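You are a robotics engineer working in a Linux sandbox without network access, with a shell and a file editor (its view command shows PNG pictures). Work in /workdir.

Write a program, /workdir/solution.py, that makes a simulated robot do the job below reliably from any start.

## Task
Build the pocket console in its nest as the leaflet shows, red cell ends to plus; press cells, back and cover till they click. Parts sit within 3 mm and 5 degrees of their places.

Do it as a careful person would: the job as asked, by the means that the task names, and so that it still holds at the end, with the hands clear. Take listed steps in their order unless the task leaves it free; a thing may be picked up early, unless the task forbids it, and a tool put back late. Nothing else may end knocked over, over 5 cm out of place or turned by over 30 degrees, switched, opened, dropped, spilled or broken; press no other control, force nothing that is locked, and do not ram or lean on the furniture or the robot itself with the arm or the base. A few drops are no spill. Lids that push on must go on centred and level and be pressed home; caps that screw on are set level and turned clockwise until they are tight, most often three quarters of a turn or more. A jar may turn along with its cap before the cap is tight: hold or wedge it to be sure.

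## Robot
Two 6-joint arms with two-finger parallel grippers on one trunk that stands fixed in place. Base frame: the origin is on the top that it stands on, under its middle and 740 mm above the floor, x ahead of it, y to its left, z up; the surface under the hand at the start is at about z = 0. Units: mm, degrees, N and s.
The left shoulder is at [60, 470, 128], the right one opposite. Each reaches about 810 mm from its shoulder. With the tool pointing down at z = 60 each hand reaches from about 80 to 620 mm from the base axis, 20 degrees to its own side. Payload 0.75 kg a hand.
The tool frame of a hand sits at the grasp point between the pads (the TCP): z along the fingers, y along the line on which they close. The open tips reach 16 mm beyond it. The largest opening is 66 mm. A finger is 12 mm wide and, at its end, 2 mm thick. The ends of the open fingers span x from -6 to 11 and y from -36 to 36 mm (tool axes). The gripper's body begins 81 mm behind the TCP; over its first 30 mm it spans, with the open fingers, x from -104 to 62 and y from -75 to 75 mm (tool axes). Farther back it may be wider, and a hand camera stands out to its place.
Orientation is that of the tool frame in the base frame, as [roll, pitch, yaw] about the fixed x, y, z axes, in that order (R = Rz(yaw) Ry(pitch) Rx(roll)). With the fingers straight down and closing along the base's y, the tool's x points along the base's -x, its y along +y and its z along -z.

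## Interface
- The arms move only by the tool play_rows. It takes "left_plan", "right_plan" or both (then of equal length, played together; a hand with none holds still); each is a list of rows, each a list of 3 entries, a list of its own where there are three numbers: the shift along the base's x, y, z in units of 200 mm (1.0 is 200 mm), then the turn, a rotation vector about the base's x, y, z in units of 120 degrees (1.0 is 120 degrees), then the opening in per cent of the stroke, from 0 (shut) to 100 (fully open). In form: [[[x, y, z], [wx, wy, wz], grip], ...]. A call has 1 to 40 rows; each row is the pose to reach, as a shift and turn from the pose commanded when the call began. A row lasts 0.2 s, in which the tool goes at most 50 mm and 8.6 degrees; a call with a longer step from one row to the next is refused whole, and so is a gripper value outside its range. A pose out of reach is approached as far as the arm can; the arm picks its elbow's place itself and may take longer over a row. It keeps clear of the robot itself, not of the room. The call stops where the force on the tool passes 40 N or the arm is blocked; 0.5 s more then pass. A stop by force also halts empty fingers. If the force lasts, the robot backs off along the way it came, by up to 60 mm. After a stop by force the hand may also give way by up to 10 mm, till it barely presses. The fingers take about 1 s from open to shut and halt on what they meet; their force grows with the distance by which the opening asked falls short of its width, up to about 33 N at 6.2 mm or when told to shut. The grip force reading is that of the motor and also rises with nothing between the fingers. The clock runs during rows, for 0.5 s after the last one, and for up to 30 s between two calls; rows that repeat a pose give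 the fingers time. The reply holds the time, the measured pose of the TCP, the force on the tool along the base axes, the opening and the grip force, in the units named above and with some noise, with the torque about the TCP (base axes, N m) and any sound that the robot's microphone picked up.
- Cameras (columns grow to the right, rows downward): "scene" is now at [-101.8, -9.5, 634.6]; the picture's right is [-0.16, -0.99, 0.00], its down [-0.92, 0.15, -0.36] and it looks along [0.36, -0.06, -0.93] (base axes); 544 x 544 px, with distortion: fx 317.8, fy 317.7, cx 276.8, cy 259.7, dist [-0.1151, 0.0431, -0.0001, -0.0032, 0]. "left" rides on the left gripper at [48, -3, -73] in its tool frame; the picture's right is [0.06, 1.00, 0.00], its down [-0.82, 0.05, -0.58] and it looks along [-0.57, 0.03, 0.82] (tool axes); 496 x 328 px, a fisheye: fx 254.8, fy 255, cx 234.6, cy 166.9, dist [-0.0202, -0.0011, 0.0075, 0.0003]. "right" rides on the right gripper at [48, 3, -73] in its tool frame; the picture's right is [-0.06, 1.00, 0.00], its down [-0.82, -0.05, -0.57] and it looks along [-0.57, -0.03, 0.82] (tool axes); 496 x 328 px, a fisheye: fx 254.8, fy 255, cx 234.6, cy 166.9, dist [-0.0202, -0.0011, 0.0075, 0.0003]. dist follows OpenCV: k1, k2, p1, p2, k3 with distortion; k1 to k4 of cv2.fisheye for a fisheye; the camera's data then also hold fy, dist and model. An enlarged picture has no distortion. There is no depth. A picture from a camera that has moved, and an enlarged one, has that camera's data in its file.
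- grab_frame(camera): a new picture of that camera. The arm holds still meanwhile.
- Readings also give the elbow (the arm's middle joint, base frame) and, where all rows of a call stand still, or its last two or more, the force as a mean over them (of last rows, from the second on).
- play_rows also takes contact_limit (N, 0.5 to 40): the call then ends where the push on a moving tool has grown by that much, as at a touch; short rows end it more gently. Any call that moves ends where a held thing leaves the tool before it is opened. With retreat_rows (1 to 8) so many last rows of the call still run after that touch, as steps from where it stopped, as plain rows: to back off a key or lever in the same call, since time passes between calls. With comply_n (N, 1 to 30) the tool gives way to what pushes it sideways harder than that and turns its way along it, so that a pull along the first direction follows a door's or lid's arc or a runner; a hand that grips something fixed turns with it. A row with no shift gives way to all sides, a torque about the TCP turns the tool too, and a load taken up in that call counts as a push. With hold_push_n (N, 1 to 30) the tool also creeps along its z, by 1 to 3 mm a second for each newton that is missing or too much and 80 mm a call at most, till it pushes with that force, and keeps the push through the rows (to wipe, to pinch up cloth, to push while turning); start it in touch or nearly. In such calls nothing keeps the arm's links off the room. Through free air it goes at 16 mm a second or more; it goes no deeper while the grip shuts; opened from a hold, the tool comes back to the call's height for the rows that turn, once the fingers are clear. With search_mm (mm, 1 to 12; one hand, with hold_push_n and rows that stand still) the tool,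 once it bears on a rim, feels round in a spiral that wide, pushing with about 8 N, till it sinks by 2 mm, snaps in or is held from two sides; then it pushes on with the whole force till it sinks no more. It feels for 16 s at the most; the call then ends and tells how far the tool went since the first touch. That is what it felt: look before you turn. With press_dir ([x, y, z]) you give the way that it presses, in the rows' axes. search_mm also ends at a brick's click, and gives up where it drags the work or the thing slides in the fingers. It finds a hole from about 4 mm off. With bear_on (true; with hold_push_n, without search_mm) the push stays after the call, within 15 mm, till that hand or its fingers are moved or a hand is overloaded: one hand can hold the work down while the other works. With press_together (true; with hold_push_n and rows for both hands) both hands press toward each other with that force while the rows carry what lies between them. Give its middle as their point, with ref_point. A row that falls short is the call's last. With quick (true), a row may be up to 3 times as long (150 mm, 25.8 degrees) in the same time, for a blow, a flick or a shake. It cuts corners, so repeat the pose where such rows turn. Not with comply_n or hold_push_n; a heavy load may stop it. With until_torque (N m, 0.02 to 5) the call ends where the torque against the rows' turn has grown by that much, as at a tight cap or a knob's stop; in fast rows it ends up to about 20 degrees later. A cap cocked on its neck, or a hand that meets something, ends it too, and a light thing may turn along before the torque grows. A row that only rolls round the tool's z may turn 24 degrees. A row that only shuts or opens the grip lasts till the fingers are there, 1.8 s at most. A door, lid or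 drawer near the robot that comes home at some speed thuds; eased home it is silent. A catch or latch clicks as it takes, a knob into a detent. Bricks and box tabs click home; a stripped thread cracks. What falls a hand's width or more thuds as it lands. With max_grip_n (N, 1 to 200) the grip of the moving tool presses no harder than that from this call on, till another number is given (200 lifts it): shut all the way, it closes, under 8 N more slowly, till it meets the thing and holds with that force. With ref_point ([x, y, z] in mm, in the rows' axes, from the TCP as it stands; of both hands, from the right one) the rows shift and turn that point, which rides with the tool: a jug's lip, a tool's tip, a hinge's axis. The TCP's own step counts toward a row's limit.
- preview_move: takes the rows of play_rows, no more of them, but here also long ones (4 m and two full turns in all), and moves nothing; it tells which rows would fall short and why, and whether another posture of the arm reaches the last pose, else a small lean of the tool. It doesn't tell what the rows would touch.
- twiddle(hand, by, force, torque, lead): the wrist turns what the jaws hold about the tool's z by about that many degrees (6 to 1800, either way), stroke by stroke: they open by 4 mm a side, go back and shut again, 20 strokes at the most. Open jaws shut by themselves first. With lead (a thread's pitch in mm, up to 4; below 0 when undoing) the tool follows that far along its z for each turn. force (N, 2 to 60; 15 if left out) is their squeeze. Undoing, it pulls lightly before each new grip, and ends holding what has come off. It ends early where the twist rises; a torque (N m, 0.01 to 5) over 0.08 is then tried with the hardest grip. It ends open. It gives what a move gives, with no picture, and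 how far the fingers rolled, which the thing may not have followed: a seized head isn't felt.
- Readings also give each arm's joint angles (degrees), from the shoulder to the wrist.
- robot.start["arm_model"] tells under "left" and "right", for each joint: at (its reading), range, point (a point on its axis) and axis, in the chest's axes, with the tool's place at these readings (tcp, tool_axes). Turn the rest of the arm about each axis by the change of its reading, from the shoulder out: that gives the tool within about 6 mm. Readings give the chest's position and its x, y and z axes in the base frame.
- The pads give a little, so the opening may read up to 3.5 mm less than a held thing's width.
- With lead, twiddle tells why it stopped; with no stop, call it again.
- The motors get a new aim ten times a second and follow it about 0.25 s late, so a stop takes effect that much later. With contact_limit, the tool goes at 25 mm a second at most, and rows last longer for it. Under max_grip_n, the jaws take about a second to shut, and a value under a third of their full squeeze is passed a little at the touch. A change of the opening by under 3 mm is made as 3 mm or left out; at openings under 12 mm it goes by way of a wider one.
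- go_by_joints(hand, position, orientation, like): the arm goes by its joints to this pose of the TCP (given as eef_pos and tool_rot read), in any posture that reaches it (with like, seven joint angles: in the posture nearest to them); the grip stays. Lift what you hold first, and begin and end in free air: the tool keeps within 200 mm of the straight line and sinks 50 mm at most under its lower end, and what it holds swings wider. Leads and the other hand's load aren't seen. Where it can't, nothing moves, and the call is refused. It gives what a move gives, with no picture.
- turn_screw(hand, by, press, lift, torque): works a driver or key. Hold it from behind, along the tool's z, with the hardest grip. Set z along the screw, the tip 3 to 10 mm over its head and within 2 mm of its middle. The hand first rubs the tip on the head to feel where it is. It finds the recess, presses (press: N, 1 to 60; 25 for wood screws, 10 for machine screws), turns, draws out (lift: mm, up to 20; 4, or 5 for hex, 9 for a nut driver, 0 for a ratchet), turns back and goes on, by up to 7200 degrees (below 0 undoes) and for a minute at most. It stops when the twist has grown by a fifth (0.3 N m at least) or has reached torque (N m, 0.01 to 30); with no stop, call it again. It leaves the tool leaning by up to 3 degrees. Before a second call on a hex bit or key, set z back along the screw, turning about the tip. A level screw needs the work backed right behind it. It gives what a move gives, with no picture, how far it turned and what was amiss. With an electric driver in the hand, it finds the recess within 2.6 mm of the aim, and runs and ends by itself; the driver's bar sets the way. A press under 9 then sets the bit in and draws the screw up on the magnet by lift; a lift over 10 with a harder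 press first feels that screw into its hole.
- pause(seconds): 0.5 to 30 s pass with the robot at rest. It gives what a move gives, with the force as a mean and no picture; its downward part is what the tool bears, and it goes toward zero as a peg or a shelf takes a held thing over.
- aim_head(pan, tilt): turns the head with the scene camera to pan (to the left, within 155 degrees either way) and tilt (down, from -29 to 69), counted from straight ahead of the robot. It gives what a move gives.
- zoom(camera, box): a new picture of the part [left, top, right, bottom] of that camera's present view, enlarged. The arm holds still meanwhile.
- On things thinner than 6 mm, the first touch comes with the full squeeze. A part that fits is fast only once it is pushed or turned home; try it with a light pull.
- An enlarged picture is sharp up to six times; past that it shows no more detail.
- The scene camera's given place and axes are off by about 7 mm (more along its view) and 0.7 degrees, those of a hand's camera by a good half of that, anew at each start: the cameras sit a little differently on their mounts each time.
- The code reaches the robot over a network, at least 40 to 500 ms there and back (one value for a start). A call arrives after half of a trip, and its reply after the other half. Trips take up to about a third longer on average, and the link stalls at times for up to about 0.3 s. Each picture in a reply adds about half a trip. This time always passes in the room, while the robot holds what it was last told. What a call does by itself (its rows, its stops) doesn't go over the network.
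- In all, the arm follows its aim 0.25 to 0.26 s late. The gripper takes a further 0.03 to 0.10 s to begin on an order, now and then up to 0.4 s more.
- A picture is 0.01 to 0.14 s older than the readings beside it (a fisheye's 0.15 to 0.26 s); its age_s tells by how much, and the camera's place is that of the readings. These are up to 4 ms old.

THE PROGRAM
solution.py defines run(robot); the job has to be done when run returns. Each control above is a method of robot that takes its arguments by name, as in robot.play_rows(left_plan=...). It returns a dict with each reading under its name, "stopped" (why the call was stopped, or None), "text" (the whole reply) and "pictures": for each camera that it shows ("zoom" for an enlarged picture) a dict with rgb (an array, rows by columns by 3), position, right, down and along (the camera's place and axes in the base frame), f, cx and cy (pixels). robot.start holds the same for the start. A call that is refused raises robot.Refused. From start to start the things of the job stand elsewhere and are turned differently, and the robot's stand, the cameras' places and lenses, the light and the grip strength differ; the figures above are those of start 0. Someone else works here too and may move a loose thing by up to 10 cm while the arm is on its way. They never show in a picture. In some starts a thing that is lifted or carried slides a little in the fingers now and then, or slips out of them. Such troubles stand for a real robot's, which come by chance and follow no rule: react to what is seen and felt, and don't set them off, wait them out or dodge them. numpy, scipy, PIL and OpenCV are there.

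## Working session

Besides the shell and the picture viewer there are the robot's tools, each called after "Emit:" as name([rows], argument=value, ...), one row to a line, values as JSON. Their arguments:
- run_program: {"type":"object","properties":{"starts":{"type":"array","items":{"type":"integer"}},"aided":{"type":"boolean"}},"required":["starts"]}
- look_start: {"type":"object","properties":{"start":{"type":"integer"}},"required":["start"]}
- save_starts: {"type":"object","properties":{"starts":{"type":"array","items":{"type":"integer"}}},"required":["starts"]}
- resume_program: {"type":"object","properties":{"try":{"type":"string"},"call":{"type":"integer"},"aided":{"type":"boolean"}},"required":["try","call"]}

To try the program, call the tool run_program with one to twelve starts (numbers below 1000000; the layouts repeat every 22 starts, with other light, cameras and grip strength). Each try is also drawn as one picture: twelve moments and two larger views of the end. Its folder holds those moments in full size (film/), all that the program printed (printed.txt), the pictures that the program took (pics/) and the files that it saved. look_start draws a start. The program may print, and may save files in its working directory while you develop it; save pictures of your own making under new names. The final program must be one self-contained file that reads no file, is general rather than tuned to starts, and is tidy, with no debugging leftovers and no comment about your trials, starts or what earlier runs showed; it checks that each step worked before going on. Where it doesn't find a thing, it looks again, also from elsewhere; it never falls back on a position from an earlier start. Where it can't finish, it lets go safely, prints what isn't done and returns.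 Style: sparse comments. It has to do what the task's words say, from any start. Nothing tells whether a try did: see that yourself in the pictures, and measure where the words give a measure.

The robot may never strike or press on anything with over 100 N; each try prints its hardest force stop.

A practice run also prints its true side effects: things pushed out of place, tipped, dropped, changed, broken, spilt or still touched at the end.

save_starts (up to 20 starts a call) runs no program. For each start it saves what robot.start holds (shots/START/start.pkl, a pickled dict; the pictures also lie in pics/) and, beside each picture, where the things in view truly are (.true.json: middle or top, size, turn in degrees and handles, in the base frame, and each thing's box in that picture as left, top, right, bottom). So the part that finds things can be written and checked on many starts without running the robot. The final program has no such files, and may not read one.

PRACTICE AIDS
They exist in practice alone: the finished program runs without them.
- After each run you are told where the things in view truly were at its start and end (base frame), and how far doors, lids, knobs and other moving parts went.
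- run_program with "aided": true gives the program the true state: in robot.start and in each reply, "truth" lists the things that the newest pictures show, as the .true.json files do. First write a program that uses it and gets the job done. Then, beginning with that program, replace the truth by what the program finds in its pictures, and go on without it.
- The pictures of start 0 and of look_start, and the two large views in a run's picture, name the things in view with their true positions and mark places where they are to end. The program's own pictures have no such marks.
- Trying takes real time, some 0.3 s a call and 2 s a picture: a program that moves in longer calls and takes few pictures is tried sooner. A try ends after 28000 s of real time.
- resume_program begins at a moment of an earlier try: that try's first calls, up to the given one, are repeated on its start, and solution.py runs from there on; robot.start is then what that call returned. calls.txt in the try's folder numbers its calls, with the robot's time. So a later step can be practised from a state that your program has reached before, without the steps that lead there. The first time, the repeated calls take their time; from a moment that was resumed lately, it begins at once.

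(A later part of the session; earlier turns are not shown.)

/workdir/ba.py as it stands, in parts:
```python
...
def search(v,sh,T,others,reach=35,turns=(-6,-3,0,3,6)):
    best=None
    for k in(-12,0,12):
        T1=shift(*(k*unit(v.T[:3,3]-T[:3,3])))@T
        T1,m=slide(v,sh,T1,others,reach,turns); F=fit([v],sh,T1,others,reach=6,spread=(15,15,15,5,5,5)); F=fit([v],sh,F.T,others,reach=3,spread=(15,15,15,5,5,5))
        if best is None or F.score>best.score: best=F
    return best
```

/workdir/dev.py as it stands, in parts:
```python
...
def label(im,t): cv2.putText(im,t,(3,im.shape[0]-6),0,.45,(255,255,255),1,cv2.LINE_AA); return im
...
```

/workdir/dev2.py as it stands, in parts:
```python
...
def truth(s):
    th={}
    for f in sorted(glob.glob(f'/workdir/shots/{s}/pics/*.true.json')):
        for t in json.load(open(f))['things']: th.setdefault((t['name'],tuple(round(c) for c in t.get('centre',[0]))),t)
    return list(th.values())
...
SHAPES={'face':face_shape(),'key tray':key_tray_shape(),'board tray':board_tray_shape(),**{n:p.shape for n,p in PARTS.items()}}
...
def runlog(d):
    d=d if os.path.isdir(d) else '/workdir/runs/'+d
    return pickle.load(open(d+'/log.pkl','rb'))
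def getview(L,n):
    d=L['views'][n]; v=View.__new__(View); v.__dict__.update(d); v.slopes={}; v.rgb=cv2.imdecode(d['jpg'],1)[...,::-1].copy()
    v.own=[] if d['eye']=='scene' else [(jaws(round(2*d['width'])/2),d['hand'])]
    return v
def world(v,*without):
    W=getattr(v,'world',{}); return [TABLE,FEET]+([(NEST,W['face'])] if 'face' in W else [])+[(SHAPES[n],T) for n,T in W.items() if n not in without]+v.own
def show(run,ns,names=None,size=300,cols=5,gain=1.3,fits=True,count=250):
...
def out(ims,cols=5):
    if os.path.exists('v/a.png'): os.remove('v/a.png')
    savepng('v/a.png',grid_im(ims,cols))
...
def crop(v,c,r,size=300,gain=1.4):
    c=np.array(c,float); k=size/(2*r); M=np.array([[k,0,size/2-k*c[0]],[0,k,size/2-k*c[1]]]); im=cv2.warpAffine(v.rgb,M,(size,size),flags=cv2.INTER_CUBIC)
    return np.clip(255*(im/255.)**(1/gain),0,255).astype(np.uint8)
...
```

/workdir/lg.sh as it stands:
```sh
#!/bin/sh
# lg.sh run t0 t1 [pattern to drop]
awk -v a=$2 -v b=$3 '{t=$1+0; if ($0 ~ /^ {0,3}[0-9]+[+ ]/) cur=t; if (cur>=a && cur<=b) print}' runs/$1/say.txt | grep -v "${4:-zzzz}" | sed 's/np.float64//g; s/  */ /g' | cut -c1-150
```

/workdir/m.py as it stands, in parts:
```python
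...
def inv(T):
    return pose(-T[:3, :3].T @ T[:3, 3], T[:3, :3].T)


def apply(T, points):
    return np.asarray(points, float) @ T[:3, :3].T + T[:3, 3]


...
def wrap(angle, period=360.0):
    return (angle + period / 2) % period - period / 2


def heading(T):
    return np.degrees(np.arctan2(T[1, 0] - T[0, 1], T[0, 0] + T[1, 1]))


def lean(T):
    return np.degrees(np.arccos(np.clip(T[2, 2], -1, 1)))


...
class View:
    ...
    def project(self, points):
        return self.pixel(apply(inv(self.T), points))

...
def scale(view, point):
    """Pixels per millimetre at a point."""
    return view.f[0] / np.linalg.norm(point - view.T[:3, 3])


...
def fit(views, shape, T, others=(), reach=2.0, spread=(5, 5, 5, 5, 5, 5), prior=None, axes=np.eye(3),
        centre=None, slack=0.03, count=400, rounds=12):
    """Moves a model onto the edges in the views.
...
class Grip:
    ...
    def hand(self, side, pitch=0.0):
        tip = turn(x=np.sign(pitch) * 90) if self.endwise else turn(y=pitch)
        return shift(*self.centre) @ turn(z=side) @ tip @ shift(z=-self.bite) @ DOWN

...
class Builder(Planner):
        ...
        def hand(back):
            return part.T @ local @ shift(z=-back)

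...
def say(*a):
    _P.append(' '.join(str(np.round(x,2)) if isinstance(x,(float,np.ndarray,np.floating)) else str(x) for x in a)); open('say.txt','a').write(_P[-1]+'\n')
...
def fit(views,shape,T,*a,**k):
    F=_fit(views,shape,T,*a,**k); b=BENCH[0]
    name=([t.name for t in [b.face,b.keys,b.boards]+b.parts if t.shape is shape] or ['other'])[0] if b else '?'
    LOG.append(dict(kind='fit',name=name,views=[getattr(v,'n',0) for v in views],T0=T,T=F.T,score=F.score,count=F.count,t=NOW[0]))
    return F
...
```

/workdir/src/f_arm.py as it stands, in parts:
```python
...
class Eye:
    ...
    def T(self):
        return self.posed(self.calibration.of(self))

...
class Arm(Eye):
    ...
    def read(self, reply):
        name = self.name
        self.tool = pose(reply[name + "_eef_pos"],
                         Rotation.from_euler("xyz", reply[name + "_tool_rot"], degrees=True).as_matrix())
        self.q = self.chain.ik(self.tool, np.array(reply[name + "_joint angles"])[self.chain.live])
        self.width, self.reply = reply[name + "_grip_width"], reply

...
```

```bash
cd /workdir && ./lg.sh 019_start8 420 3000 "obs\|align" | grep -v "creep" | cut -c1-135 | head -190
```

```text
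 in hand #59 True [0.51, 0.54, 0.51, 0.53] [ 0.63 0.12 -1.33 0.17 2.57 0.27] at [ 4.59 0.09 -0.35] hold z -0.39 w 23.6
 432+11 #59 guide <172.5 -78.6 24.4 l149> [8] -> 4.52 [-0.91 -0.67 -5.64] [-0.9 0.8 0. ]
 443+8 #59 guide <173.0 -78.5 32.3 l149> [6] -> 0.61 [-1. 0.02 0.75] [-0.3 0.3 -0.2]
 in hand #61 False [0.52, 0.52] [0. 0. 0. 0. 0. 0.] at [ 4.59 0.09 -0.35] hold z -1.01 w 23.6
 459+0 #61 resting right cross key [0] -> <113.8 -266.9 4.0 l0>
 467+8 #62 guide <116.0 -263.4 11.5 l149> [6] -> 0.38 [ 1.1 -0.64 -0.43] [-0.2 -0.3 -0.1]
 475+9 #62 let_go right key tray [6] -> None
 459+25 #62 set_down right [14] -> None
 454+30 #62 recover right [16] -> None
 484+22 #68 study cross key [ 112.76 -266.3 9.91] [4] -> True
 484+22 #68 locate cross key [4] -> None
 506+0 #68 choose_grasp right cross key [0] -> (grip25/9.4 <0.5 0.0 8.0 l160> 33)
 525+7 #70 guide <111.6 -265.5 12.0 l161> [5] -> 0.22 [ 0.47 -0.26 -0.22] [ 0. -0.2 0.1]
 in hand #71 True [0.66, 0.65, 0.66, 0.66] [-0.53 -0.09 1.33 0.73 -0.88 1.06] at [ 1.13 -0.09 3.75] hold z 3.74 w 24.0
 534+5 #71 guide <109.9 -264.2 17.9 l161> [3] -> -2.11 [-0.38 -1.88 -2.11] [ 0.9 -0.1 0.2]
 506+35 #71 pick right cross key [15] -> None
 in hand #72 True [0.63, 0.63, 0.61, 0.61] [ 0.85 0.03 -1.42 0.11 1.02 -1.63] at [ 1.98 -0.06 2.33] hold z 2.34 w 24.0
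 in hand #74 True [0.61, 0.61, 0.61, 0.61] [-0.99 -0.02 1.65 -2.07 -1.08 -3.99] at [ 0.99 -0.08 3.98] hold z 4.01 w 24.0
 in hand #76 True [0.6, 0.6, 0.59, 0.59] [ 0.01 -0.04 0.03 0.03 -0.02 -0.08] at [ 1. -0.11 4.01] hold z 4.01 w 24.0
 569+9 #76 guide <173.1 -82.7 26.5 l161> [7] -> 3.88 [ 0.01 -1.21 -3.88] [-0.8 0.3 -0.2]
 578+5 #76 guide <173.1 -82.7 34.4 l161> [4] -> -0.72 [-0.22 -0.83 -0.72] [ 0.5 -0.1 0. ]
 in hand #78 True [0.58, 0.58, 0.56, 0.57] [ 0.54 0.05 -1.01 0.11 1.47 0.15] at [ 1.55 -0.06 3.01] hold z 2.95 w 24.0
 593+12 #78 guide <173.1 -82.0 25.7 l160> [9] -> 4.15 [-0.89 -2.06 -4.15] [-2. 0.5 0. ]
 605+4 #78 guide <173.1 -82.0 33.6 l160> [3] -> -0.44 [-0.12 -0.94 -0.44] [-0.2 0.1 -0. ]
 in hand #80 True [0.56, 0.54, 0.56, 0.58] [-0.42 -0.05 0.44 -1.8 1.96 -4.46] at [ 1.13 -0.11 3.45] hold z 3.45 w 23.6
 620+11 #80 guide <173.1 -83.2 26.0 l158> [8] -> 4.01 [-0.54 -1.52 -4.01] [-1.3 0.3 -0.5]
 630+5 #80 guide <173.0 -82.7 33.9 l158> [4] -> -0.78 [-1.04 -0.1 -0.78] [ 0.3 -0.2 -0.3]
 in hand #82 True [0.54, 0.56, 0.54, 0.54] [ 0.27 -0. -0.92 1.55 2.64 3.41] at [ 1.39 -0.11 2.53] hold z 2.48 w 23.6
 650+13 #82 guide <173.4 -81.8 25.2 l155> [10] -> 4.74 [-0.89 -2.35 -4.74] [-1.3 0.7 -0.2]
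 664+4 #82 guide <173.1 -82.2 33.1 l155> [3] -> -0.22 [-0.87 -1.93 -0.22] [ 0.3 0.1 -0.1]
 in hand #84 True [0.56, 0.56, 0.54, 0.54] [ 0.2 0.09 -0.46 1.53 2.66 4.3 ] at [ 1.59 -0.02 2.06] hold z 2.02 w 23.6
 678+11 #84 guide <172.6 -82.0 25.0 l152> [8] -> 4.50 [-0.44 -1.79 -4.5 ] [-1.7 0.6 0.2]
 688+4 #84 guide <173.1 -81.9 32.9 l152> [3] -> -0.26 [-0.32 -0.53 -0.26] [ 0.3 0. -0.1]
 in hand #86 True [0.53, 0.53, 0.54, 0.54] [-0.25 -0.04 0.54 -0.14 1.74 -0.32] at [ 1.34 -0.06 2.61] hold z 2.6 w 23.6
 700+11 #86 guide <173.5 -82.7 25.3 l151> [8] -> 2.67 [-0.39 -2.02 -4.19] [ 0.4 0.6 -0.3]
 711+5 #86 guide <173.1 -82.5 33.2 l151> [4] -> 0.07 [-0.22 -0.8 -0.38] [ 2.3 -0.2 -0.2]
 in hand #88 True [0.53, 0.53, 0.53, 0.53] [-0.01 -0. -0.02 -0.5 0.44 -0.42] at [ 1.33 -0.06 2.58] hold z 2.6 w 23.6
 730+13 #88 guide <173.0 -82.0 25.3 l150> [10] -> 0.40 [-0.75 -6.95 -4.44] [-1.8 0.4 -0.3]
 743+9 #88 let_go right face [6] -> None
 541+212#88 seat right <-3.0 -50.0 16.7 l0> [145] -> None
 752+8 #92 sits right cross key [2] -> False
 SITS cross key False [-1.59 6.21 5.83 -0.9 0.06 0.32] [0.65, 0.23]
 484+277#92 attempt cross key [166] -> False
 WALL 938 cpu 35
 760+0 #92 choose_grasp right left shoulder key [0] -> (grip7.75/6.5 <0.0 0.0 4.8 l180> 16)
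 771+5 #94 guide <93.9 -232.5 14.9 l180> [4] -> 0.42 [ 0.08 -0.43 -0.42] [ 0.2 -0.1 -0.1]
 in hand #95 True [0.78, 0.79] [ 1.49 0.17 -1.33 -4.17 1.05 0.16] at [ 2.54 0.15 -0.5 ] hold z -0.5 w 7.2
 779+5 #95 guide <91.9 -230.4 20.7 l180> [3] -> -0.44 [ 0.76 -1.23 -0.44] [ 0.7 -0.1 -0. ]
 760+24 #95 pick right left shoulder key [13] -> None
 in hand #96 True [0.75, 0.74] [-0.37 -0.16 0.08 2.26 1.52 0.01] at [ 2.17 -0.02 -0.42] hold z -0.5 w 7.2
 in hand #98 True [0.79, 0.71, 0.71] [ 0.05 -0.02 -0.11 0.5 -3.21 0.06] at [ 2.23 -0.04 -0.54] hold z -0.5 w 7.2
 in hand #100 True [0.68, 0.68, 0.65, 0.65] [ 0.02 0.05 0.09 -0.6 0.02 -0.25] at [ 2.25 0.01 -0.45] hold z -0.5 w 7.2
 801+9 #100 guide <205.9 21.0 26.4 l178> [7] -> 10.64 [ -0.41 -1.11 -10.64] [-0.7 -0.3 -0.2]
 810+4 #100 guide <205.9 21.0 39.6 l178> [3] -> -1.00 [-0.21 -0.42 -1. ] [-0.2 -0.4 -0.1]
 in hand #102 True [0.67, 0.67, 0.66, 0.66] [-0.21 -0.07 0.42 2.06 -0.49 1.09] at [ 2.04 -0.06 -0.03] hold z 0.02 w 7.2
 824+15 #102 guide <205.7 20.8 26.8 l179> [11] -> 3.72 [-0.01 -0.41 -3.72] [-1.2 1.7 0.8]
 839+8 #102 guide <205.7 20.8 39.2 l179> [6] -> -1.92 [ 0.21 -1.1 -1.92] [-0.1 1.4 0.9]
 in hand #104 True [0.66, 0.66, 0.69, 0.69] [-0.01 0.04 0.03 -0.6 0.48 -0.12] at [ 2.03 -0.02 0. ] hold z 0.02 w 7.2
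 859+13 #104 guide <205.7 20.7 26.8 l179> [10] -> 3.93 [ 0.51 -0.04 -3.93] [-0.3 0.9 0.9]
 872+7 #104 guide <205.7 21.1 39.2 l179> [5] -> -0.04 [-0.26 -0.35 -0.04] [0.1 0.8 0.9]
 in hand #106 True [0.68, 0.68, 0.7, 0.7] [ 0.61 -0.09 -1.54 0.36 -2.46 0.23] at [ 2.65 -0.11 -1.54] hold z -1.54 w 7.2
 886+7 #106 guide <205.8 22.2 25.1 l177> [5] -> 12.24 [ -0.24 -0.92 -12.24] [-0.9 0.3 0.1]
 892+5 #106 guide <205.5 21.8 39.9 l177> [4] -> -0.70 [-0.31 -0.42 -0.7 ] [-0. 0.1 0. ]
 in hand #108 True [0.67, 0.67, 0.68, 0.68] [-0.55 0.03 1.51 0.69 0.05 0.04] at [ 2.1 -0.08 -0.03] hold z -0.04 w 7.2
 911+16 #108 guide <204.9 21.4 26.6 l177> [12] -> 4.52 [-0.43 0.48 -4.52] [-0.3 0.8 0.1]
 927+7 #108 guide <205.4 21.5 39.0 l177> [5] -> -0.93 [ 0.07 -0.18 -0.93] [0.1 0.7 0.2]
 in hand #110 True [0.65, 0.65, 0.66, 0.66] [-0.01 -0. -0.03 0.23 -0.34 0.04] at [ 2.09 -0.09 -0.07] hold z -0.04 w 7.2
 941+17 #110 guide <205.8 21.3 26.6 l176> [13] -> 4.37 [-0.37 0.3 -4.37] [-0.8 1.2 0.3]
 958+8 #110 guide <205.4 21.6 39.0 l176> [6] -> -1.18 [-0.75 -1.27 -1.18] [-0.2 1. 0.3]
 in hand #112 True [0.68, 0.68, 0.68, 0.68] [-0.01 0.03 -0.02 -0.51 -0.49 -0.09] at [ 2.07 -0.06 -0.09] hold z -0.04 w 7.2
 979+20 #112 guide <205.2 22.3 26.6 l176> [15] -> 4.24 [-0.53 1.14 -4.24] [-0.7 0.5 0.4]
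 999+11 #112 guide <205.3 21.8 39.0 l176> [8] -> -1.55 [-0.21 -1.44 -1.55] [-0.2 0.4 0.3]
 785+225#112 seat right <27.6 52.0 22.0 l0> [157] -> !! the left shoulder key does not go into its seat
 760+250#112 attempt left shoulder key [170] -> !! the left shoulder key does not go into its seat
1013+0 #112 resting right left shoulder key [0] -> <106.5 -332.9 3.9 l0>
1021+9 #113 guide <107.5 -331.1 8.4 l176> [7] -> 0.38 [ 0.13 0.23 -0.38] [-0.9 0.2 -0.1]
1030+7 #113 let_go right key tray [5] -> None
1013+24 #113 set_down right [14] -> None
1010+27 #113 recover right [16] -> None
1037+22 #119 study left shoulder key [ 106.37 -333.22 8.97] [4] -> True
1037+22 #119 locate left shoulder key [4] -> None
1059+0 #119 choose_grasp right left shoulder key [0] -> (grip7.75/6.5 <-0.0 -0.6 4.9 l160> 16)
1059+11 #121 pick right left shoulder key [1] -> !! the left shoulder key is not where it was
1037+33 #121 attempt left shoulder key [5] -> !! the left shoulder key is not where it was
1070+3 #121 recover right [1] -> None
1073+23 #127 study left shoulder key [ 105.59 -332.08 8.49] [5] -> True
1073+23 #127 locate left shoulder key [5] -> None
1096+0 #127 choose_grasp right left shoulder key [0] -> (grip7.75/6.5 <-0.0 -0.6 4.9 l160> 16)
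1096+11 #129 pick right left shoulder key [1] -> !! the left shoulder key is not where it was
1073+34 #129 attempt left shoulder key [6] -> !! the left shoulder key is not where it was
1107+3 #129 recover right [1] -> None
 WALL 1298 cpu 45
 760+350#129fit_in left shoulder key [199] -> !! the left shoulder key is not where it was
GAVE UP left shoulder key the left shoulder key is not where it was
1110+0 #129 choose_grasp right right shoulder key [0] -> (grip7.75/6.5 <0.0 0.0 4.8 l180> 16)
1122+7 #131 guide <92.4 -296.3 14.6 l179> [5] -> -0.42 [-0.19 0.02 0.42] [-0.4 0.2 -0.6]
 in hand #132 True [0.65, 0.6, 0.72, 0.72] [ 0.88 -0.06 0.03 -0.38 -0.09 -0.74] at [ 1.06 -0.08 -0.2 ] hold z -0.22 w 7.2
1130+5 #132 guide <90.6 -294.9 19.3 l179> [3] -> -0.45 [-0.31 -0.68 -0.45] [ 0.7 -0.1 0. ]
1110+27 #132 pick right right shoulder key [16] -> None
 in hand #133 True [0.77, 0.78] [ 0.03 -0.09 -0.04 1.11 0.29 0.09] at [ 1.09 -0.17 -0.24] hold z -0.22 w 7.2
1137+4 #134 seat right <27.6 -52.0 22.0 l0> [1] -> !! the face is not made out
1110+31 #134 attempt right shoulder key [17] -> !! the face is not made out
1145+0 #134 resting right right shoulder key [0] -> <114.1 -267.0 3.7 l0>
1151+7 #135 guide <114.5 -265.9 8.2 l179> [5] -> 10.56 [ -2.08 1.4 -10.56] [ 1.9 -0.2 -2.2]
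1158+6 #135 let_go right key tray [4] -> None
1145+19 #135 set_down right [11] -> None
1141+23 #135 recover right [13] -> None
1164+11 #137 study right shoulder key [ 116.18 -268.21 18.96] [3] -> !! the right arm fell short
1175+5 #142 look_round [2] -> None
1180+20 #149 study right shoulder key [ 142.98 -122.33 9.67] [3] -> False
1201+22 #155 study right shoulder key [ 114.18 -266.33 9.67] [3] -> True
1164+58 #155 locate right shoulder key [11] -> None
1223+0 #155 choose_grasp right right shoulder key [0] -> (grip7.75/6.5 <0.0 0.8 8.0 l30> 12)
1239+8 #157 guide <115.0 -267.5 5.7 l149> [6] -> 4.05 [-1.06 -1.94 -3.39] [-0.2 -0.1 -0.2]
1223+24 #157 pick right right shoulder key [12] -> !! the fingers did not get round the right shoulder key
1164+83 #157 attempt right shoulder key [23] -> !! the fingers did not get round the right shoulder key
1247+2 #157 recover right [1] -> None
1249+22 #163 study right shoulder key [ 115.44 -266.76 8.97] [4] -> True
1249+22 #163 locate right shoulder key [4] -> None
1271+0 #163 choose_grasp right right shoulder key [0] -> !! there is no way to take hold of the right shoulder key
1271+0 #163 pick right right shoulder key [0] -> !! there is no way to take hold of the right shoulder key
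1249+22 #163 attempt right shoulder key [4] -> !! there is no way to take hold of the right shoulder key
1271+5 #163 recover right [1] -> None
 WALL 1421 cpu 56
1110+165#163fit_in right shoulder key [59] -> !! there is no way to take hold of the right shoulder key
GAVE UP right shoulder key there is no way to take hold of the right shoulder key
1276+0 #163 choose_grasp right oval pad [0] -> (grip14.7/4.9 <0.0 0.0 3.5 l180> 23)
1286+7 #165 guide <140.5 -325.5 13.2 l180> [5] -> 0.27 [ 0.04 0.21 -0.27] [ 0.1 -0.1 -0.4]
 in hand #166 True [0.92, 0.93] [ 1.09 -0.03 0.03 -0.07 -0.14 0.26] at [ 0.87 -0.04 0.57] hold z 0.54 w 14.0
1295+5 #166 guide <138.3 -324.5 18.5 l179> [3] -> -0.93 [-0.03 -1.03 -0.93] [ 0.6 -0.3 0.1]
1276+26 #166 pick right oval pad [14] -> None
 in hand #167 True [0.91, 0.92] [ 0.01 -0.02 0.02 0.39 0.01 -0.14] at [ 0.88 -0.06 0.58] hold z 0.54 w 14.0
 in hand #169 True [0.95, 0.95] [-0.15 0.01 2.29 -0.24 -1.49 -0.01] at [ 0.73 -0.05 2.88] hold z 2.87 w 14.0
 in hand #171 True [0.97, 0.96] [ 0.02 0.02 -0.05 -0.06 0.09 -0.03] at [ 0.75 -0.03 2.83] hold z 2.87 w 14.0
1320+7 #171 guide <186.4 14.8 31.6 l178> [5] -> -0.31 [0.29 0.66 0.31] [ 0.1 -0.1 -0.4]
1327+8 #171 let_go right face [5] -> None
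1301+33 #171 seat right <5.0 49.5 24.8 l0> [18] -> None
1334+7 #175 sits right oval pad [2] -> False
 SITS oval pad False [-3.55 0.05 -2.5 -4.59 -0.85 0.79] [0.85, 0.23]
1276+66 #175 attempt oval pad [34] -> False
1341+0 #175 choose_grasp right oval pad [0] -> (grip14.7/4.9 <0.0 0.0 3.5 l180> 23)
1357+7 #177 guide <183.8 14.3 26.8 l176> [5] -> -0.22 [0.2 0.1 0.22] [-0.3 0.1 0.1]
 in hand #178 True [0.91, 0.93] [-0.57 0.21 1.85 -7.85 -1.76 0.58] at [0.48 0.21 1.48] hold z 1.49 w 14.0
1366+5 #178 guide <183.8 11.9 31.5 l176> [3] -> 0.04 [-0.08 -0.27 0.04] [ 0.7 -0.2 0. ]
1341+31 #178 pick right oval pad [15] -> None
 in hand #179 True [0.91, 0.9] [-0. -0.04 0.01 0.35 -0. -0.04] at [0.48 0.17 1.49] hold z 1.49 w 14.0
 in hand #181 True [0.91, 0.91] [-0.09 0. 0.01 -1.12 -0.1 -0.27] at [0.4 0.17 1.51] hold z 1.49 w 14.0
 in hand #183 True [0.94, 0.92] [-0.05 0.02 -0.03 -0.37 -0.33 0.02] at [0.34 0.19 1.48] hold z 1.49 w 14.0
1397+8 #183 guide <186.6 14.4 30.8 l171> [6] -> -0.34 [0.21 0.08 0.34] [-0.1 -0.6 -0. ]
1405+8 #183 let_go right face [5] -> None
1372+41 #183 seat right <5.0 49.5 24.8 l0> [22] -> None
1414+7 #187 sits right oval pad [2] -> False
 SITS oval pad False [-2.03 0.12 -4.77 -1.32 -5.99 0.04] [0.97, 0.97]
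1341+79 #187 attempt oval pad [39] -> False
1420+0 #187 choose_grasp right oval pad [0] -> (grip14.7/4.9 <0.0 0.0 3.5 l180> 19)
1431+9 #189 guide <184.9 13.9 25.2 l173> [7] -> 2.48 [-0.06 -0.79 -2.48] [-0.6 0.2 -0.3]
1420+20 #189 pick right oval pad [11] -> !! the fingers did not get round the oval pad
1420+20 #189 attempt oval pad [11] -> !! the fingers did not get round the oval pad
1440+2 #189 recover right [1] -> None
 WALL 1552 cpu 60
1276+166#189fit_in oval pad [85] -> !! the fingers did not get round the oval pad
GAVE UP oval pad the fingers did not get round the oval pad
1442+0 #189 choose_grasp right round pad [0] -> (grip25.1/5 <0.0 0.0 3.9 l180> 33)
1457+5 #191 guide <196.9 -328.6 13.4 l180> [4] -> 0.06 [-0.29 -0.23 -0.06] [-0.4 0.3 -0.1]
 in hand #192 True [0.81, 0.78] [-0.23 -0.11 0.11 0.33 -0.48 0.04] at [ 0. -0.11 0.71] hold z 0.6 w 23.6
1464+5 #192 guide <196.8 -328.0 18.6 l180> [3] -> -1.04 [-0.82 -1.22 -1.04] [ 0.8 -0.7 0. ]
1442+29 #192 pick right round pad [13] -> None
 in hand #193 True [0.8, 0.8] [ 0. -0. 0.02 -0.15 -0.06 -0.03] at [ 0. -0.12 0.72] hold z 0.6 w 23.6
 in hand #195 True [0.83, 0.82] [ 0.01 -0.01 -0.01 0.25 -0.03 0.03] at [ 0.02 -0.12 0.71] hold z 0.6 w 23.6
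 in hand #197 True [0.78, 0.74] [-0.78 0.04 -0.29 -0.86 -5.92 -0.25] at [-0.76 -0.08 0.42] hold z 0.6 w 23.6
1522+7 #197 guide <200.1 -85.9 29.6 l174> [5] -> 6.45 [-0.29 -0.73 -6.45] [ 0.6 -0.4 0.2]
1529+10 #197 guide <200.1 -85.9 38.5 l174> [8] -> 0.33 [4.67 1.67 0.33] [ 3.1 -1.3 0.2]
 in hand #199 True [0.8, 0.8] [ 0.62 0.05 -1.48 0.05 -2.95 -0.14] at [-0.14 -0.03 -1.05] hold z -1.05 w 24.0
1568+12 #199 guide <199.8 -85.4 28.1 l171> [9] -> -0.06 [-0.72 0.63 0.06] [-1. 0.7 0.2]
1580+14 #199 let_go right face [10] -> None
1471+123#199 seat right <-3.0 -50.0 24.4 l0> [83] -> None
1594+6 #203 sits right round pad [2] -> False
 SITS round pad False [1.09 0.67 0.05 6. 1.02 5.1 ] [0.08, 0.06]
1442+158#203 attempt round pad [98] -> False
1600+22 #209 study round pad [200.34 -85.83 29.03] [3] -> True
1600+22 #209 locate round pad [3] -> None
1622+0 #209 choose_grasp right round pad [0] -> (grip25.1/5 <0.4 -0.1 4.0 l160> 33)
1642+5 #211 guide <192.7 -90.1 33.9 l158> [4] -> 0.00 [-0.3 0.21 -0. ] [-0. 0.3 -0.3]
 in hand #212 True [0.61, 0.8, 0.77] [-1.81 -0.15 2.48 -2.79 4.73 16.44] at [-1.98 -0.15 2.4 ] hold z 2.41 w 23.2
1650+6 #212 guide <191.6 -88.9 38.9 l159> [4] -> -0.23 [-0.07 -0.5 -0.23] [ 0.6 -0.5 0.2]
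1622+36 #212 pick right round pad [16] -> None
 in hand #213 True [0.76, 0.76] [-0.06 -0. 0.04 0.27 0.02 -0.04] at [-2.04 -0.15 2.44] hold z 2.41 w 23.2
1658+4 #214 seat right <-3.0 -50.0 24.4 l0> [1] -> !! the face is not made out
1600+61 #214 attempt round pad [20] -> !! the face is not made out
1665+0 #214 resting right round pad [0] -> <103.1 -200.9 3.5 l0>
```

```bash
cd /workdir && cat > t.py <<'E'
from dev2 import *
L=runlog('019_start8')
out(show(L,[25,26,29,31,33,39],size=480,cols=3),3)
E
python t.py; ./lg.sh 019_start8 0 135 | grep obs
```

```text
 0 #2 obs scene face 0.79 348 [-5.74 0.6 3.29 0.31 -0.44 0.06] [-0. 0.03 0.04]
 0 #4 obs scene key tray 0.9 359 [ 0.65 -0.52 -0.15 0.08 -0.28 -0.89] [-0.01 0.03 0.03]
 0 #6 obs scene board tray 0.95 303 [-1.31 -0.55 1.37 0.14 -0.13 1.6 ] [ 0.01 0.02 -0.06]
 18 #7 obs scene face 0.78 348 [ 0.12 0.06 -0.35 -0.04 0.06 0.01] [-0.07 -0.02 0.18]
 18 #8 obs scene key tray 0.73 357 [ 0.19 -0.49 -0.28 0.1 -0.11 0.09] [-0.13 0.24 0.22]
 18 #9 obs scene board tray 0.93 340 [-0.04 0.26 0.09 0.02 -0.08 0. ] [-0.05 -0.02 0.11]
 31 #14 obs right key tray 0.84 235 [-15.06 -7.86 -1.46 -1.64 2.24 -0.61] [ 0.05 -0.08 -0.01]
 38 #15 obs right key tray 0.87 262 [-0.38 1.45 0.61 0.03 -0.44 -0.24] [ 0.19 -0.18 -0.14]
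 44 #16 obs right face 0.82 400 [ 1.19 0.96 -1.67 -0.03 -0.17 -0.1 ] [-0.05 -0.26 0.28]
 50 #17 obs right face 0.82 295 [ 1.71 -0.8 0.6 -0.09 0.06 -0.08] [-0.47 0.09 0.11]
 54 #18 obs right key tray 0.79 213 [-0.21 0.05 0.19 0.06 -0.23 0.03] [-0.09 0.04 -0.05]
 60 #20 obs right key tray 0.77 237 [-0.73 -0.15 -0.07 -0.21 0.28 -0.06] [ 0.1 -0.07 -0.06]
 70 #22 obs right key tray 0.87 303 [ 0.21 -0.02 0.39 -0.06 -0.38 -0.11] [ 0.05 0.06 -0.33]
 79 #24 obs right key tray 0.89 293 [-0.32 0.15 -0.28 -0.08 -0.24 -0. ] [ 0.22 -0.05 -0.05]
 107 #28 obs right face 0.8 237 [ 0.22 0.42 -0.04 -0.08 -0.29 -0.09] [-0.03 -0.21 0.02]
 115 #30 obs right face 0.79 235 [-0. 0.05 0.51 -0.04 -0.31 -0.06] [-0.03 -0.11 -0.33]
```

View /workdir/v/a.png

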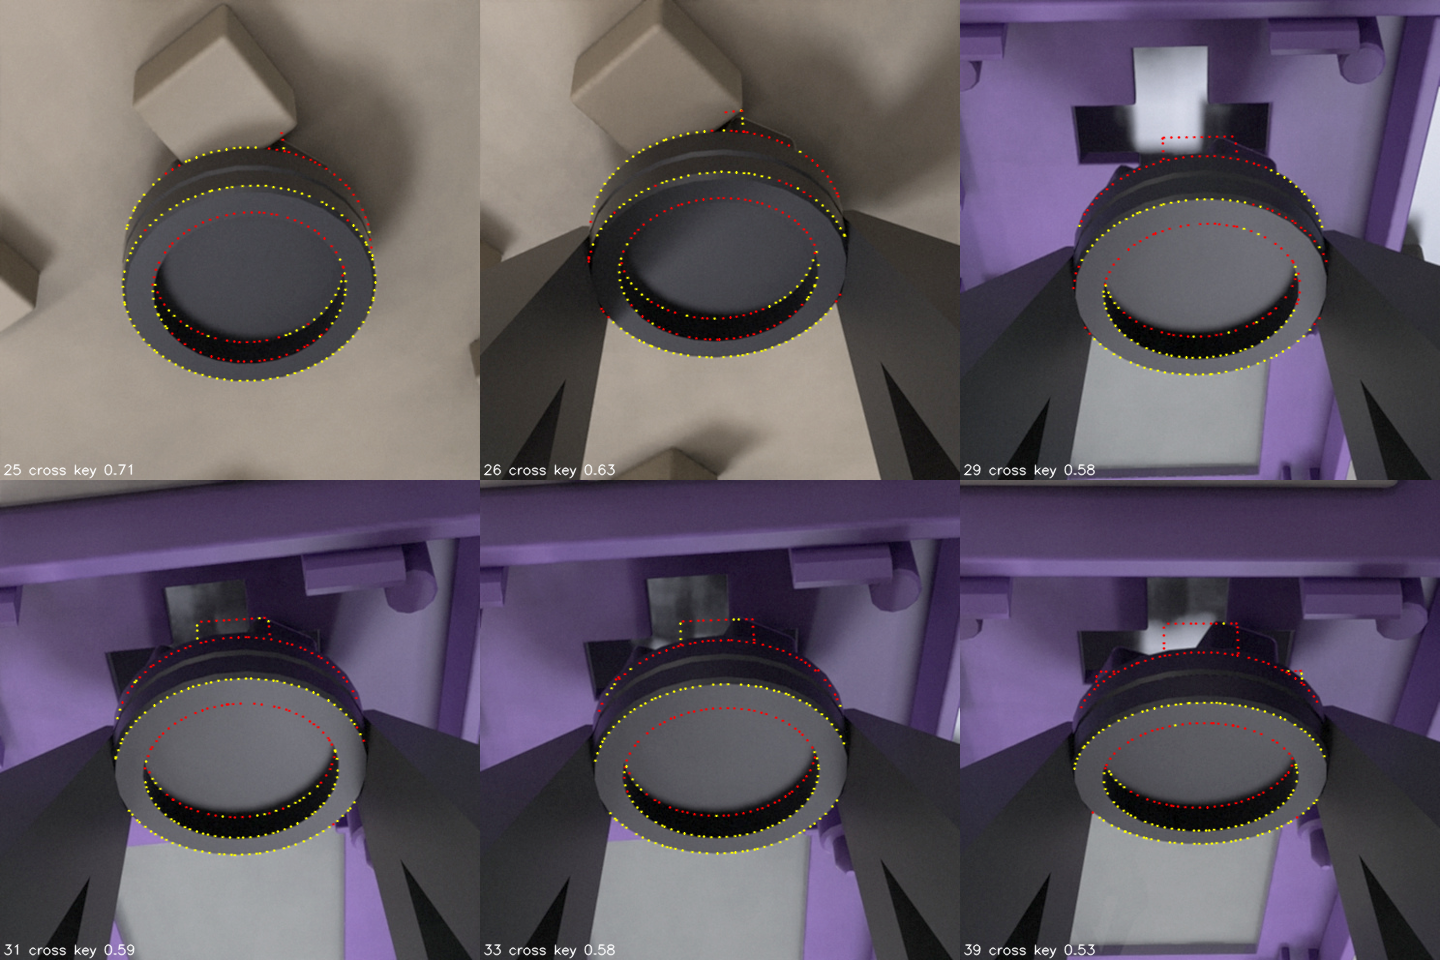

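```bash
cd /workdir && cat > t.py <<'E'
from dev2 import *
import glob
ims=[]
for r in sorted(glob.glob('runs/01[89]_*')):
    try: L=runlog(r)
    except Exception: continue
    F=[l for l in L['log'] if l['kind']=='fit' and l['name']=='cross key' and len(l['views'])>1]
    seen=set()
    for f in F:
        for n in f['views']:
            if n in seen: continue
            seen.add(n)
    print(r,sorted(seen))
    for n in sorted(seen)[:6]:
        v=getview(L,n); f=max([f for f in F if n in f['views']],key=lambda f:f['score'])
        c=v.project(apply(f['T'],[0,0,5.5])); k=scale(v,f['T'][:3,3])
        ims.append(label(crop(v,c,17*k,240,1.9),f'{r[5:]} {n}'))
print(len(ims))
out(ims[:30],6)
E
python t.py
```

```text
runs/018_start0 [109, 111, 115, 117, 141, 143, 151, 153, 158, 160, 162, 165, 167, 172, 174, 186, 188, 190, 194, 196, 198]
runs/018_start17 []
runs/018_start4 [119, 121, 123, 141, 143, 145, 163, 165, 167, 178, 180, 182, 189, 191, 193, 200, 202, 204, 211, 213, 215, 222, 224, 226]
runs/018_start7 [93, 95, 97, 103, 105, 107, 116, 118, 120, 122, 124, 142, 144, 146, 164, 166, 168, 186, 188, 190, 208, 210, 212, 230, 232, 234, 243, 245]
runs/019_start13 [19, 21, 23, 30, 32, 34, 41, 43, 45]
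runs/019_start17 []
runs/019_start5 []
runs/019_start7 []
runs/019_start8 [19, 21, 23, 41, 43, 64, 66, 68, 90, 92]
30
```

View /workdir/v/a.png

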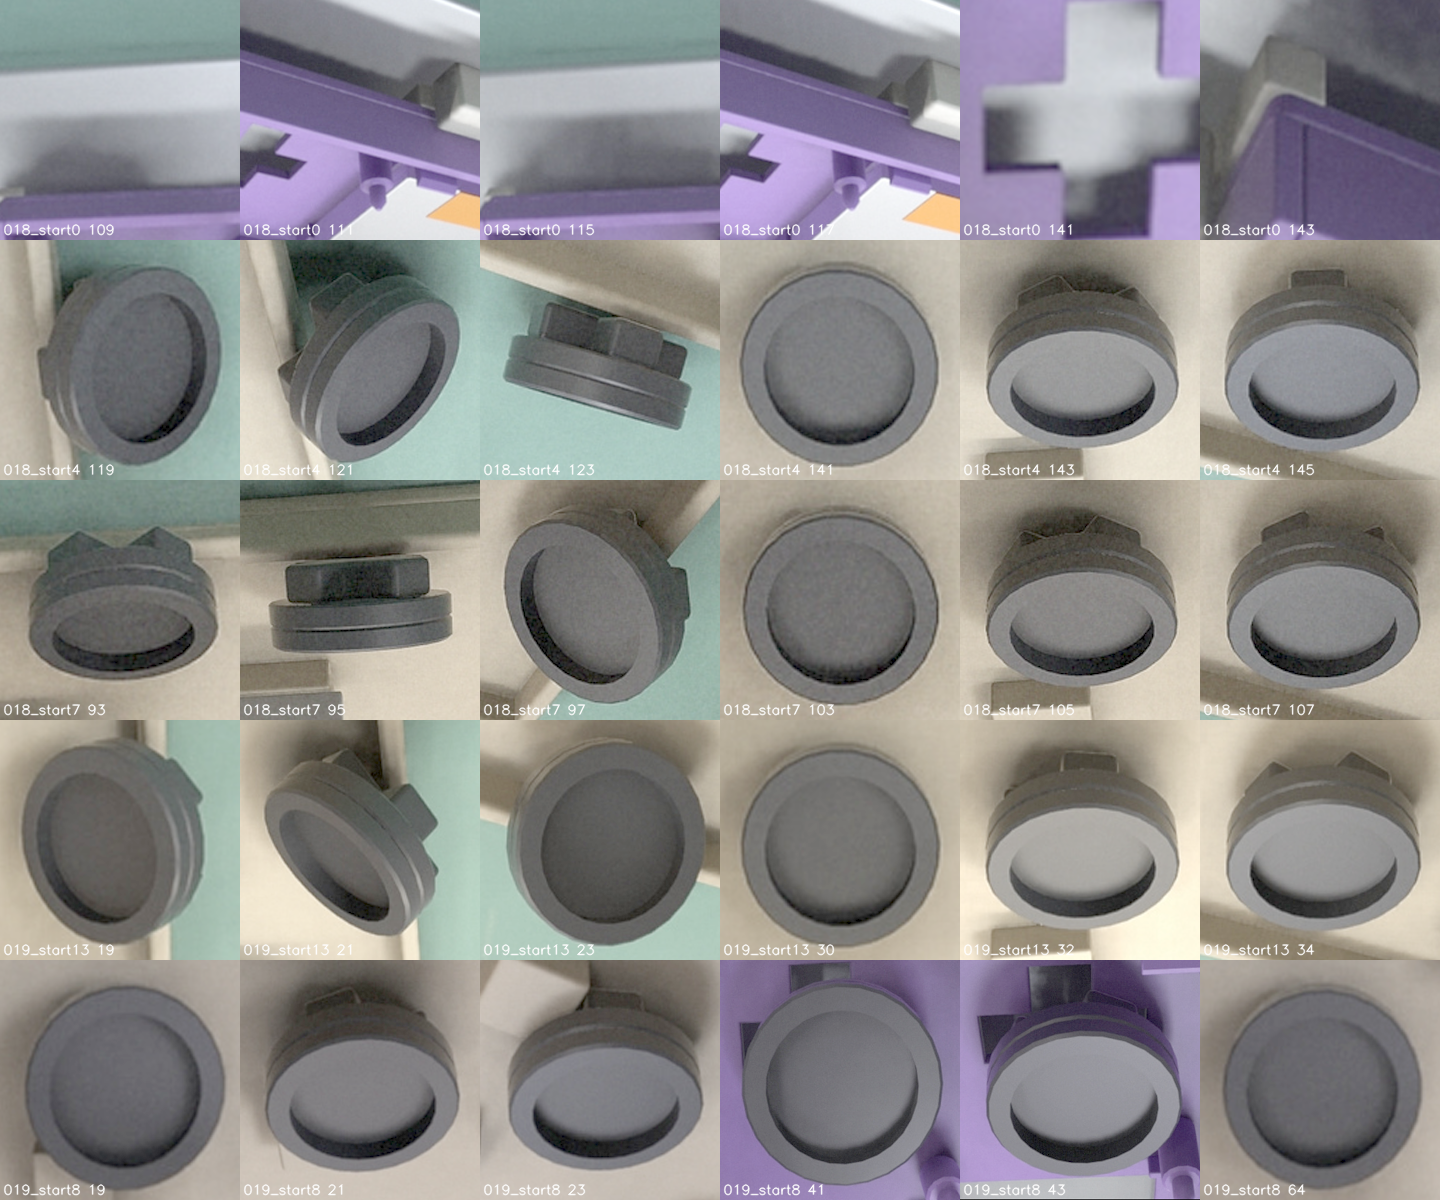

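```bash
cd /workdir && cat > t.py <<'E'
from dev2 import *
L=runlog('019_start8')
for l in L['log']:
    if l['kind']=='fit' and l['name']=='cross key' and l['t']<100: print(l['views'],'%.2f'%l['score'],'%.1f -> %.1f'%(wrap(heading(l['T0']),90),wrap(heading(l['T']),90)),'lean %.1f'%lean(l['T']),l['T'][:3,3])
print([t for t in truth(8) if 'cross' in t['name']])
out(show(L,[21,23,25],size=480,gain=1.8),3)
E
python t.py
```

```text
[19, 21, 23] 0.71 15.0 -> 17.7 lean 3.4 [ 128.27 -275.79    4.88]
[19, 21, 23] 0.72 -15.0 -> -14.8 lean 3.2 [ 128.21 -275.78    4.89]
[19, 21, 23] 0.75 -45.0 -> 44.4 lean 2.9 [ 128.25 -275.75    4.87]
[19, 21, 23] 0.73 0.0 -> 14.7 lean 3.0 [ 128.25 -275.76    4.86]
[19, 21, 23] 0.57 -30.0 -> -30.2 lean 2.7 [ 128.18 -275.03    4.19]
[19, 21, 23] 0.73 30.0 -> 32.5 lean 3.1 [ 128.24 -275.78    4.88]
[19, 21, 23] 0.76 -30.0 -> -35.0 lean 3.0 [ 128.23 -275.75    4.87]
[19, 21, 23] 0.33 36.0 -> 36.5 lean 23.8 [ 129.89 -275.22    4.03]
[19, 21, 23] 0.75 -25.0 -> -22.0 lean 2.9 [ 128.26 -275.71    4.85]
[19, 21, 23] 0.73 -15.0 -> -12.3 lean 3.2 [ 128.22 -275.78    4.9 ]
[19, 21, 23] 0.73 -5.0 -> -10.1 lean 3.1 [ 128.23 -275.77    4.88]
[19, 21, 23] 0.70 5.0 -> 10.0 lean 2.9 [ 128.24 -275.74    4.85]
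[19, 21, 23] 0.72 15.0 -> 11.6 lean 3.0 [ 128.22 -275.77    4.89]
[19, 21, 23] 0.72 25.0 -> 21.1 lean 3.2 [ 128.23 -275.77    4.87]
[19, 21, 23] 0.74 35.0 -> 32.7 lean 3.0 [ 128.23 -275.76    4.88]
[19, 21, 23] 0.73 -45.0 -> -44.2 lean 3.0 [ 128.2  -275.76    4.88]
[25] 0.71 -35.0 -> -39.2 lean 3.3 [ 128.04 -276.25    4.92]
[25] 0.70 -35.0 -> -39.4 lean 3.3 [ 128.05 -276.26    4.92]
[26] 0.30 -39.1 -> -38.3 lean 6.7 [ 128.1  -278.18    8.4 ]
[26] 0.59 -39.1 -> -35.9 lean 2.8 [ 126.98 -277.08    4.38]
[26] 0.63 -35.9 -> -37.3 lean 2.9 [ 127.13 -277.23    4.62]
[26] 0.63 -35.9 -> -37.3 lean 2.9 [ 127.13 -277.23    4.62]
[{'name': 'cross keycap', 'centre': [121.0, -273.0, 10.0], 'size': [25.0, 25.0, 11.0], 'yaw': -162.0, 'tilt': 3, 'foot_top_z': [3.0, 17.0]}]
```

View /workdir/v/a.png

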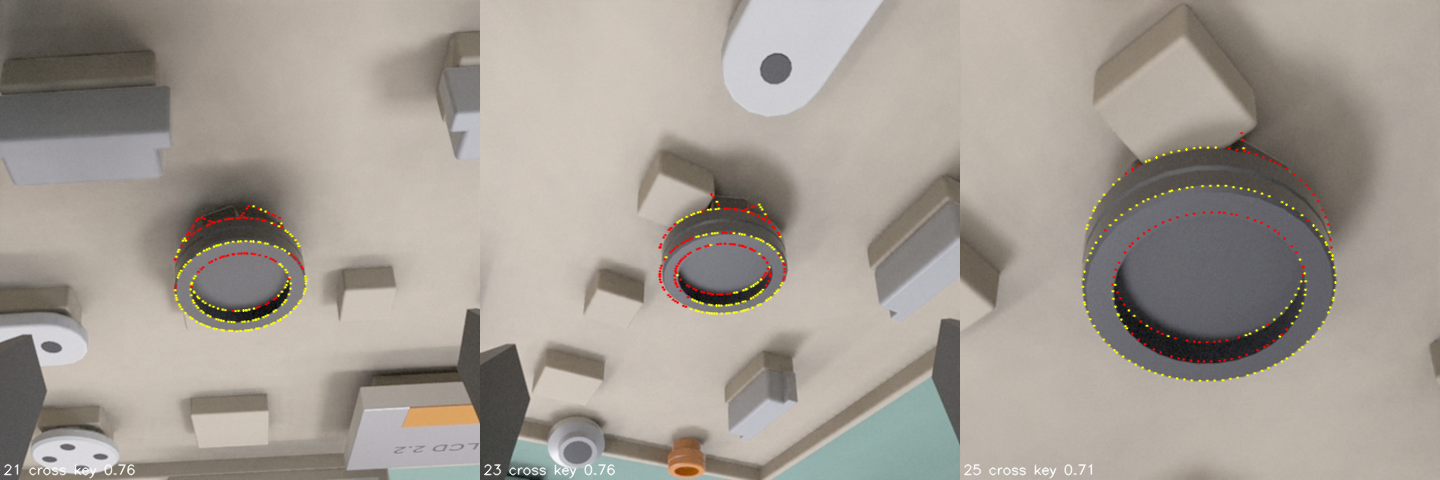

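```bash
cd /workdir && cat > t.py <<'E'
from dev2 import *
import re
ims=[]
for r in ['019_start8','019_start13','019_start5']:
    L=runlog(r); txt=open(f'runs/{r}/say.txt').read().split('\n')
    for i,line in enumerate(txt):
        m=re.search(r'#(\d+)\s+pick (\w+) (.*) \[\d+\] -> None',line)
        if not m: continue
        n=int(m.group(1)); name=m.group(3)
        for k in (n-1,n):
            v=getview(L,k); fx='key tray' if m.group(2)=='right' else 'board tray'; T=v.world[fx]
            F=fit([v],SHAPES[fx],T,world(v,fx),2.5,(3,3,0.3,.1,.1,.1),centre=apply(inv(T),v.hand[:3,3]))
            d=(F.T[:3,3]-T[:3,3])@v.hand[:3,:3]
            P=[l for l in L['log'] if l['kind']=='fit' and l['views']==[k] and l['name']==name][-1]
            if k==n-1: P0=P['T']
            else: print(r,name,k,'tray %.2f %d'%(F.score,F.count),'before',d0,'after',d,'part moved',(apply(P['T'],SHAPES[name].middle)-apply(P0,SHAPES[name].middle))@v.hand[:3,:3])
            d0=d
E
python t.py
```

```text
019_start8 cross key 26 tray 0.69 177 before [-0.17  0.05  0.12] after [ 1.24  1.67 -0.45] part moved [0.1  1.47 0.25]
019_start8 cross key 46 tray 0.00 0 before [0. 0. 0.] after [0. 0. 0.] part moved [-0.27  1.22  0.46]
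019_start8 cross key 71 tray 0.87 13 before [ 0.07  0.3  -0.28] after [-0.46 -0.01  0.15] part moved [-0.93  1.94  0.8 ]
019_start8 left shoulder key 95 tray 0.78 60 before [-0.26  0.09  0.07] after [-0.14  0.15 -0.03] part moved [ 0.55  2.22 -1.41]
019_start8 right shoulder key 132 tray 0.85 59 before [-0.19  0.22  0.06] after [-0.16  0.27 -0.  ] part moved [-0.28  1.74  0.02]
019_start8 oval pad 166 tray 0.46 67 before [-0.14  0.39  0.  ] after [-0.31  0.5  -0.  ] part moved [-0.04  2.21 -0.04]
019_start8 oval pad 178 tray 0.00 0 before [0. 0. 0.] after [0. 0. 0.] part moved [-1.26 -1.42  1.69]
019_start8 round pad 192 tray 0.69 86 before [-0.59  0.08  0.3 ] after [-0.19 -0.06 -0.44] part moved [-0.06  0.45 -0.21]
019_start8 round pad 212 tray 0.00 0 before [0. 0. 0.] after [0. 0. 0.] part moved [-2.58  0.8   2.44]
019_start13 cross key 26 tray 0.76 152 before [-0.15  0.49  0.14] after [ 0.37  0.46 -0.24] part moved [ 0.42 -0.97 -0.27]
019_start13 cross key 37 tray 0.92 235 before [-0.36  0.1   0.14] after [-0.35  0.06  0.04] part moved [-0.89 -2.76  0.65]
019_start13 cross key 48 tray 0.90 193 before [-0.44  0.12  0.19] after [-0.74 -0.51  0.21] part moved [-0.6   0.52  0.35]
019_start13 left shoulder key 69 tray 0.86 44 before [-0.27  0.19  0.07] after [-0.06  0.24 -0.08] part moved [-0.15  0.14  0.42]
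019_start13 right shoulder key 93 tray 0.78 38 before [-0.09  0.41  0.09] after [0.05 0.48 0.01] part moved [-0.32 -0.61  0.55]
019_start13 round pad 113 tray 0.81 123 before [-0.34  0.46 -0.  ] after [-0.18  0.15 -0.4 ] part moved [ 0.46 -1.68  0.04]
019_start13 round pad 129 tray 0.00 0 before [0. 0. 0.] after [0. 0. 0.] part moved [-0.32 -0.75  0.44]
019_start13 round pad 145 tray 0.00 0 before [0. 0. 0.] after [0. 0. 0.] part moved [ 0.14 -0.29  0.63]
019_start5 board 16 tray 0.93 128 before [-0.16  0.24  0.02] after [0.01 0.27 0.08] part moved [-0.09  0.39  0.15]
019_start5 board 51 tray 0.00 0 before [0. 0. 0.] after [0. 0. 0.] part moved [0.15 1.52 0.37]
019_start5 far cell 66 tray 0.94 81 before [-0.45  0.   -0.  ] after [-0.57 -0.02  0.09] part moved [-0.34  0.76  0.  ]
019_start5 near cell 111 tray 0.93 86 before [-0.4   0.26  0.12] after [-0.3   0.56  0.1 ] part moved [0.13 0.95 0.1 ]
```

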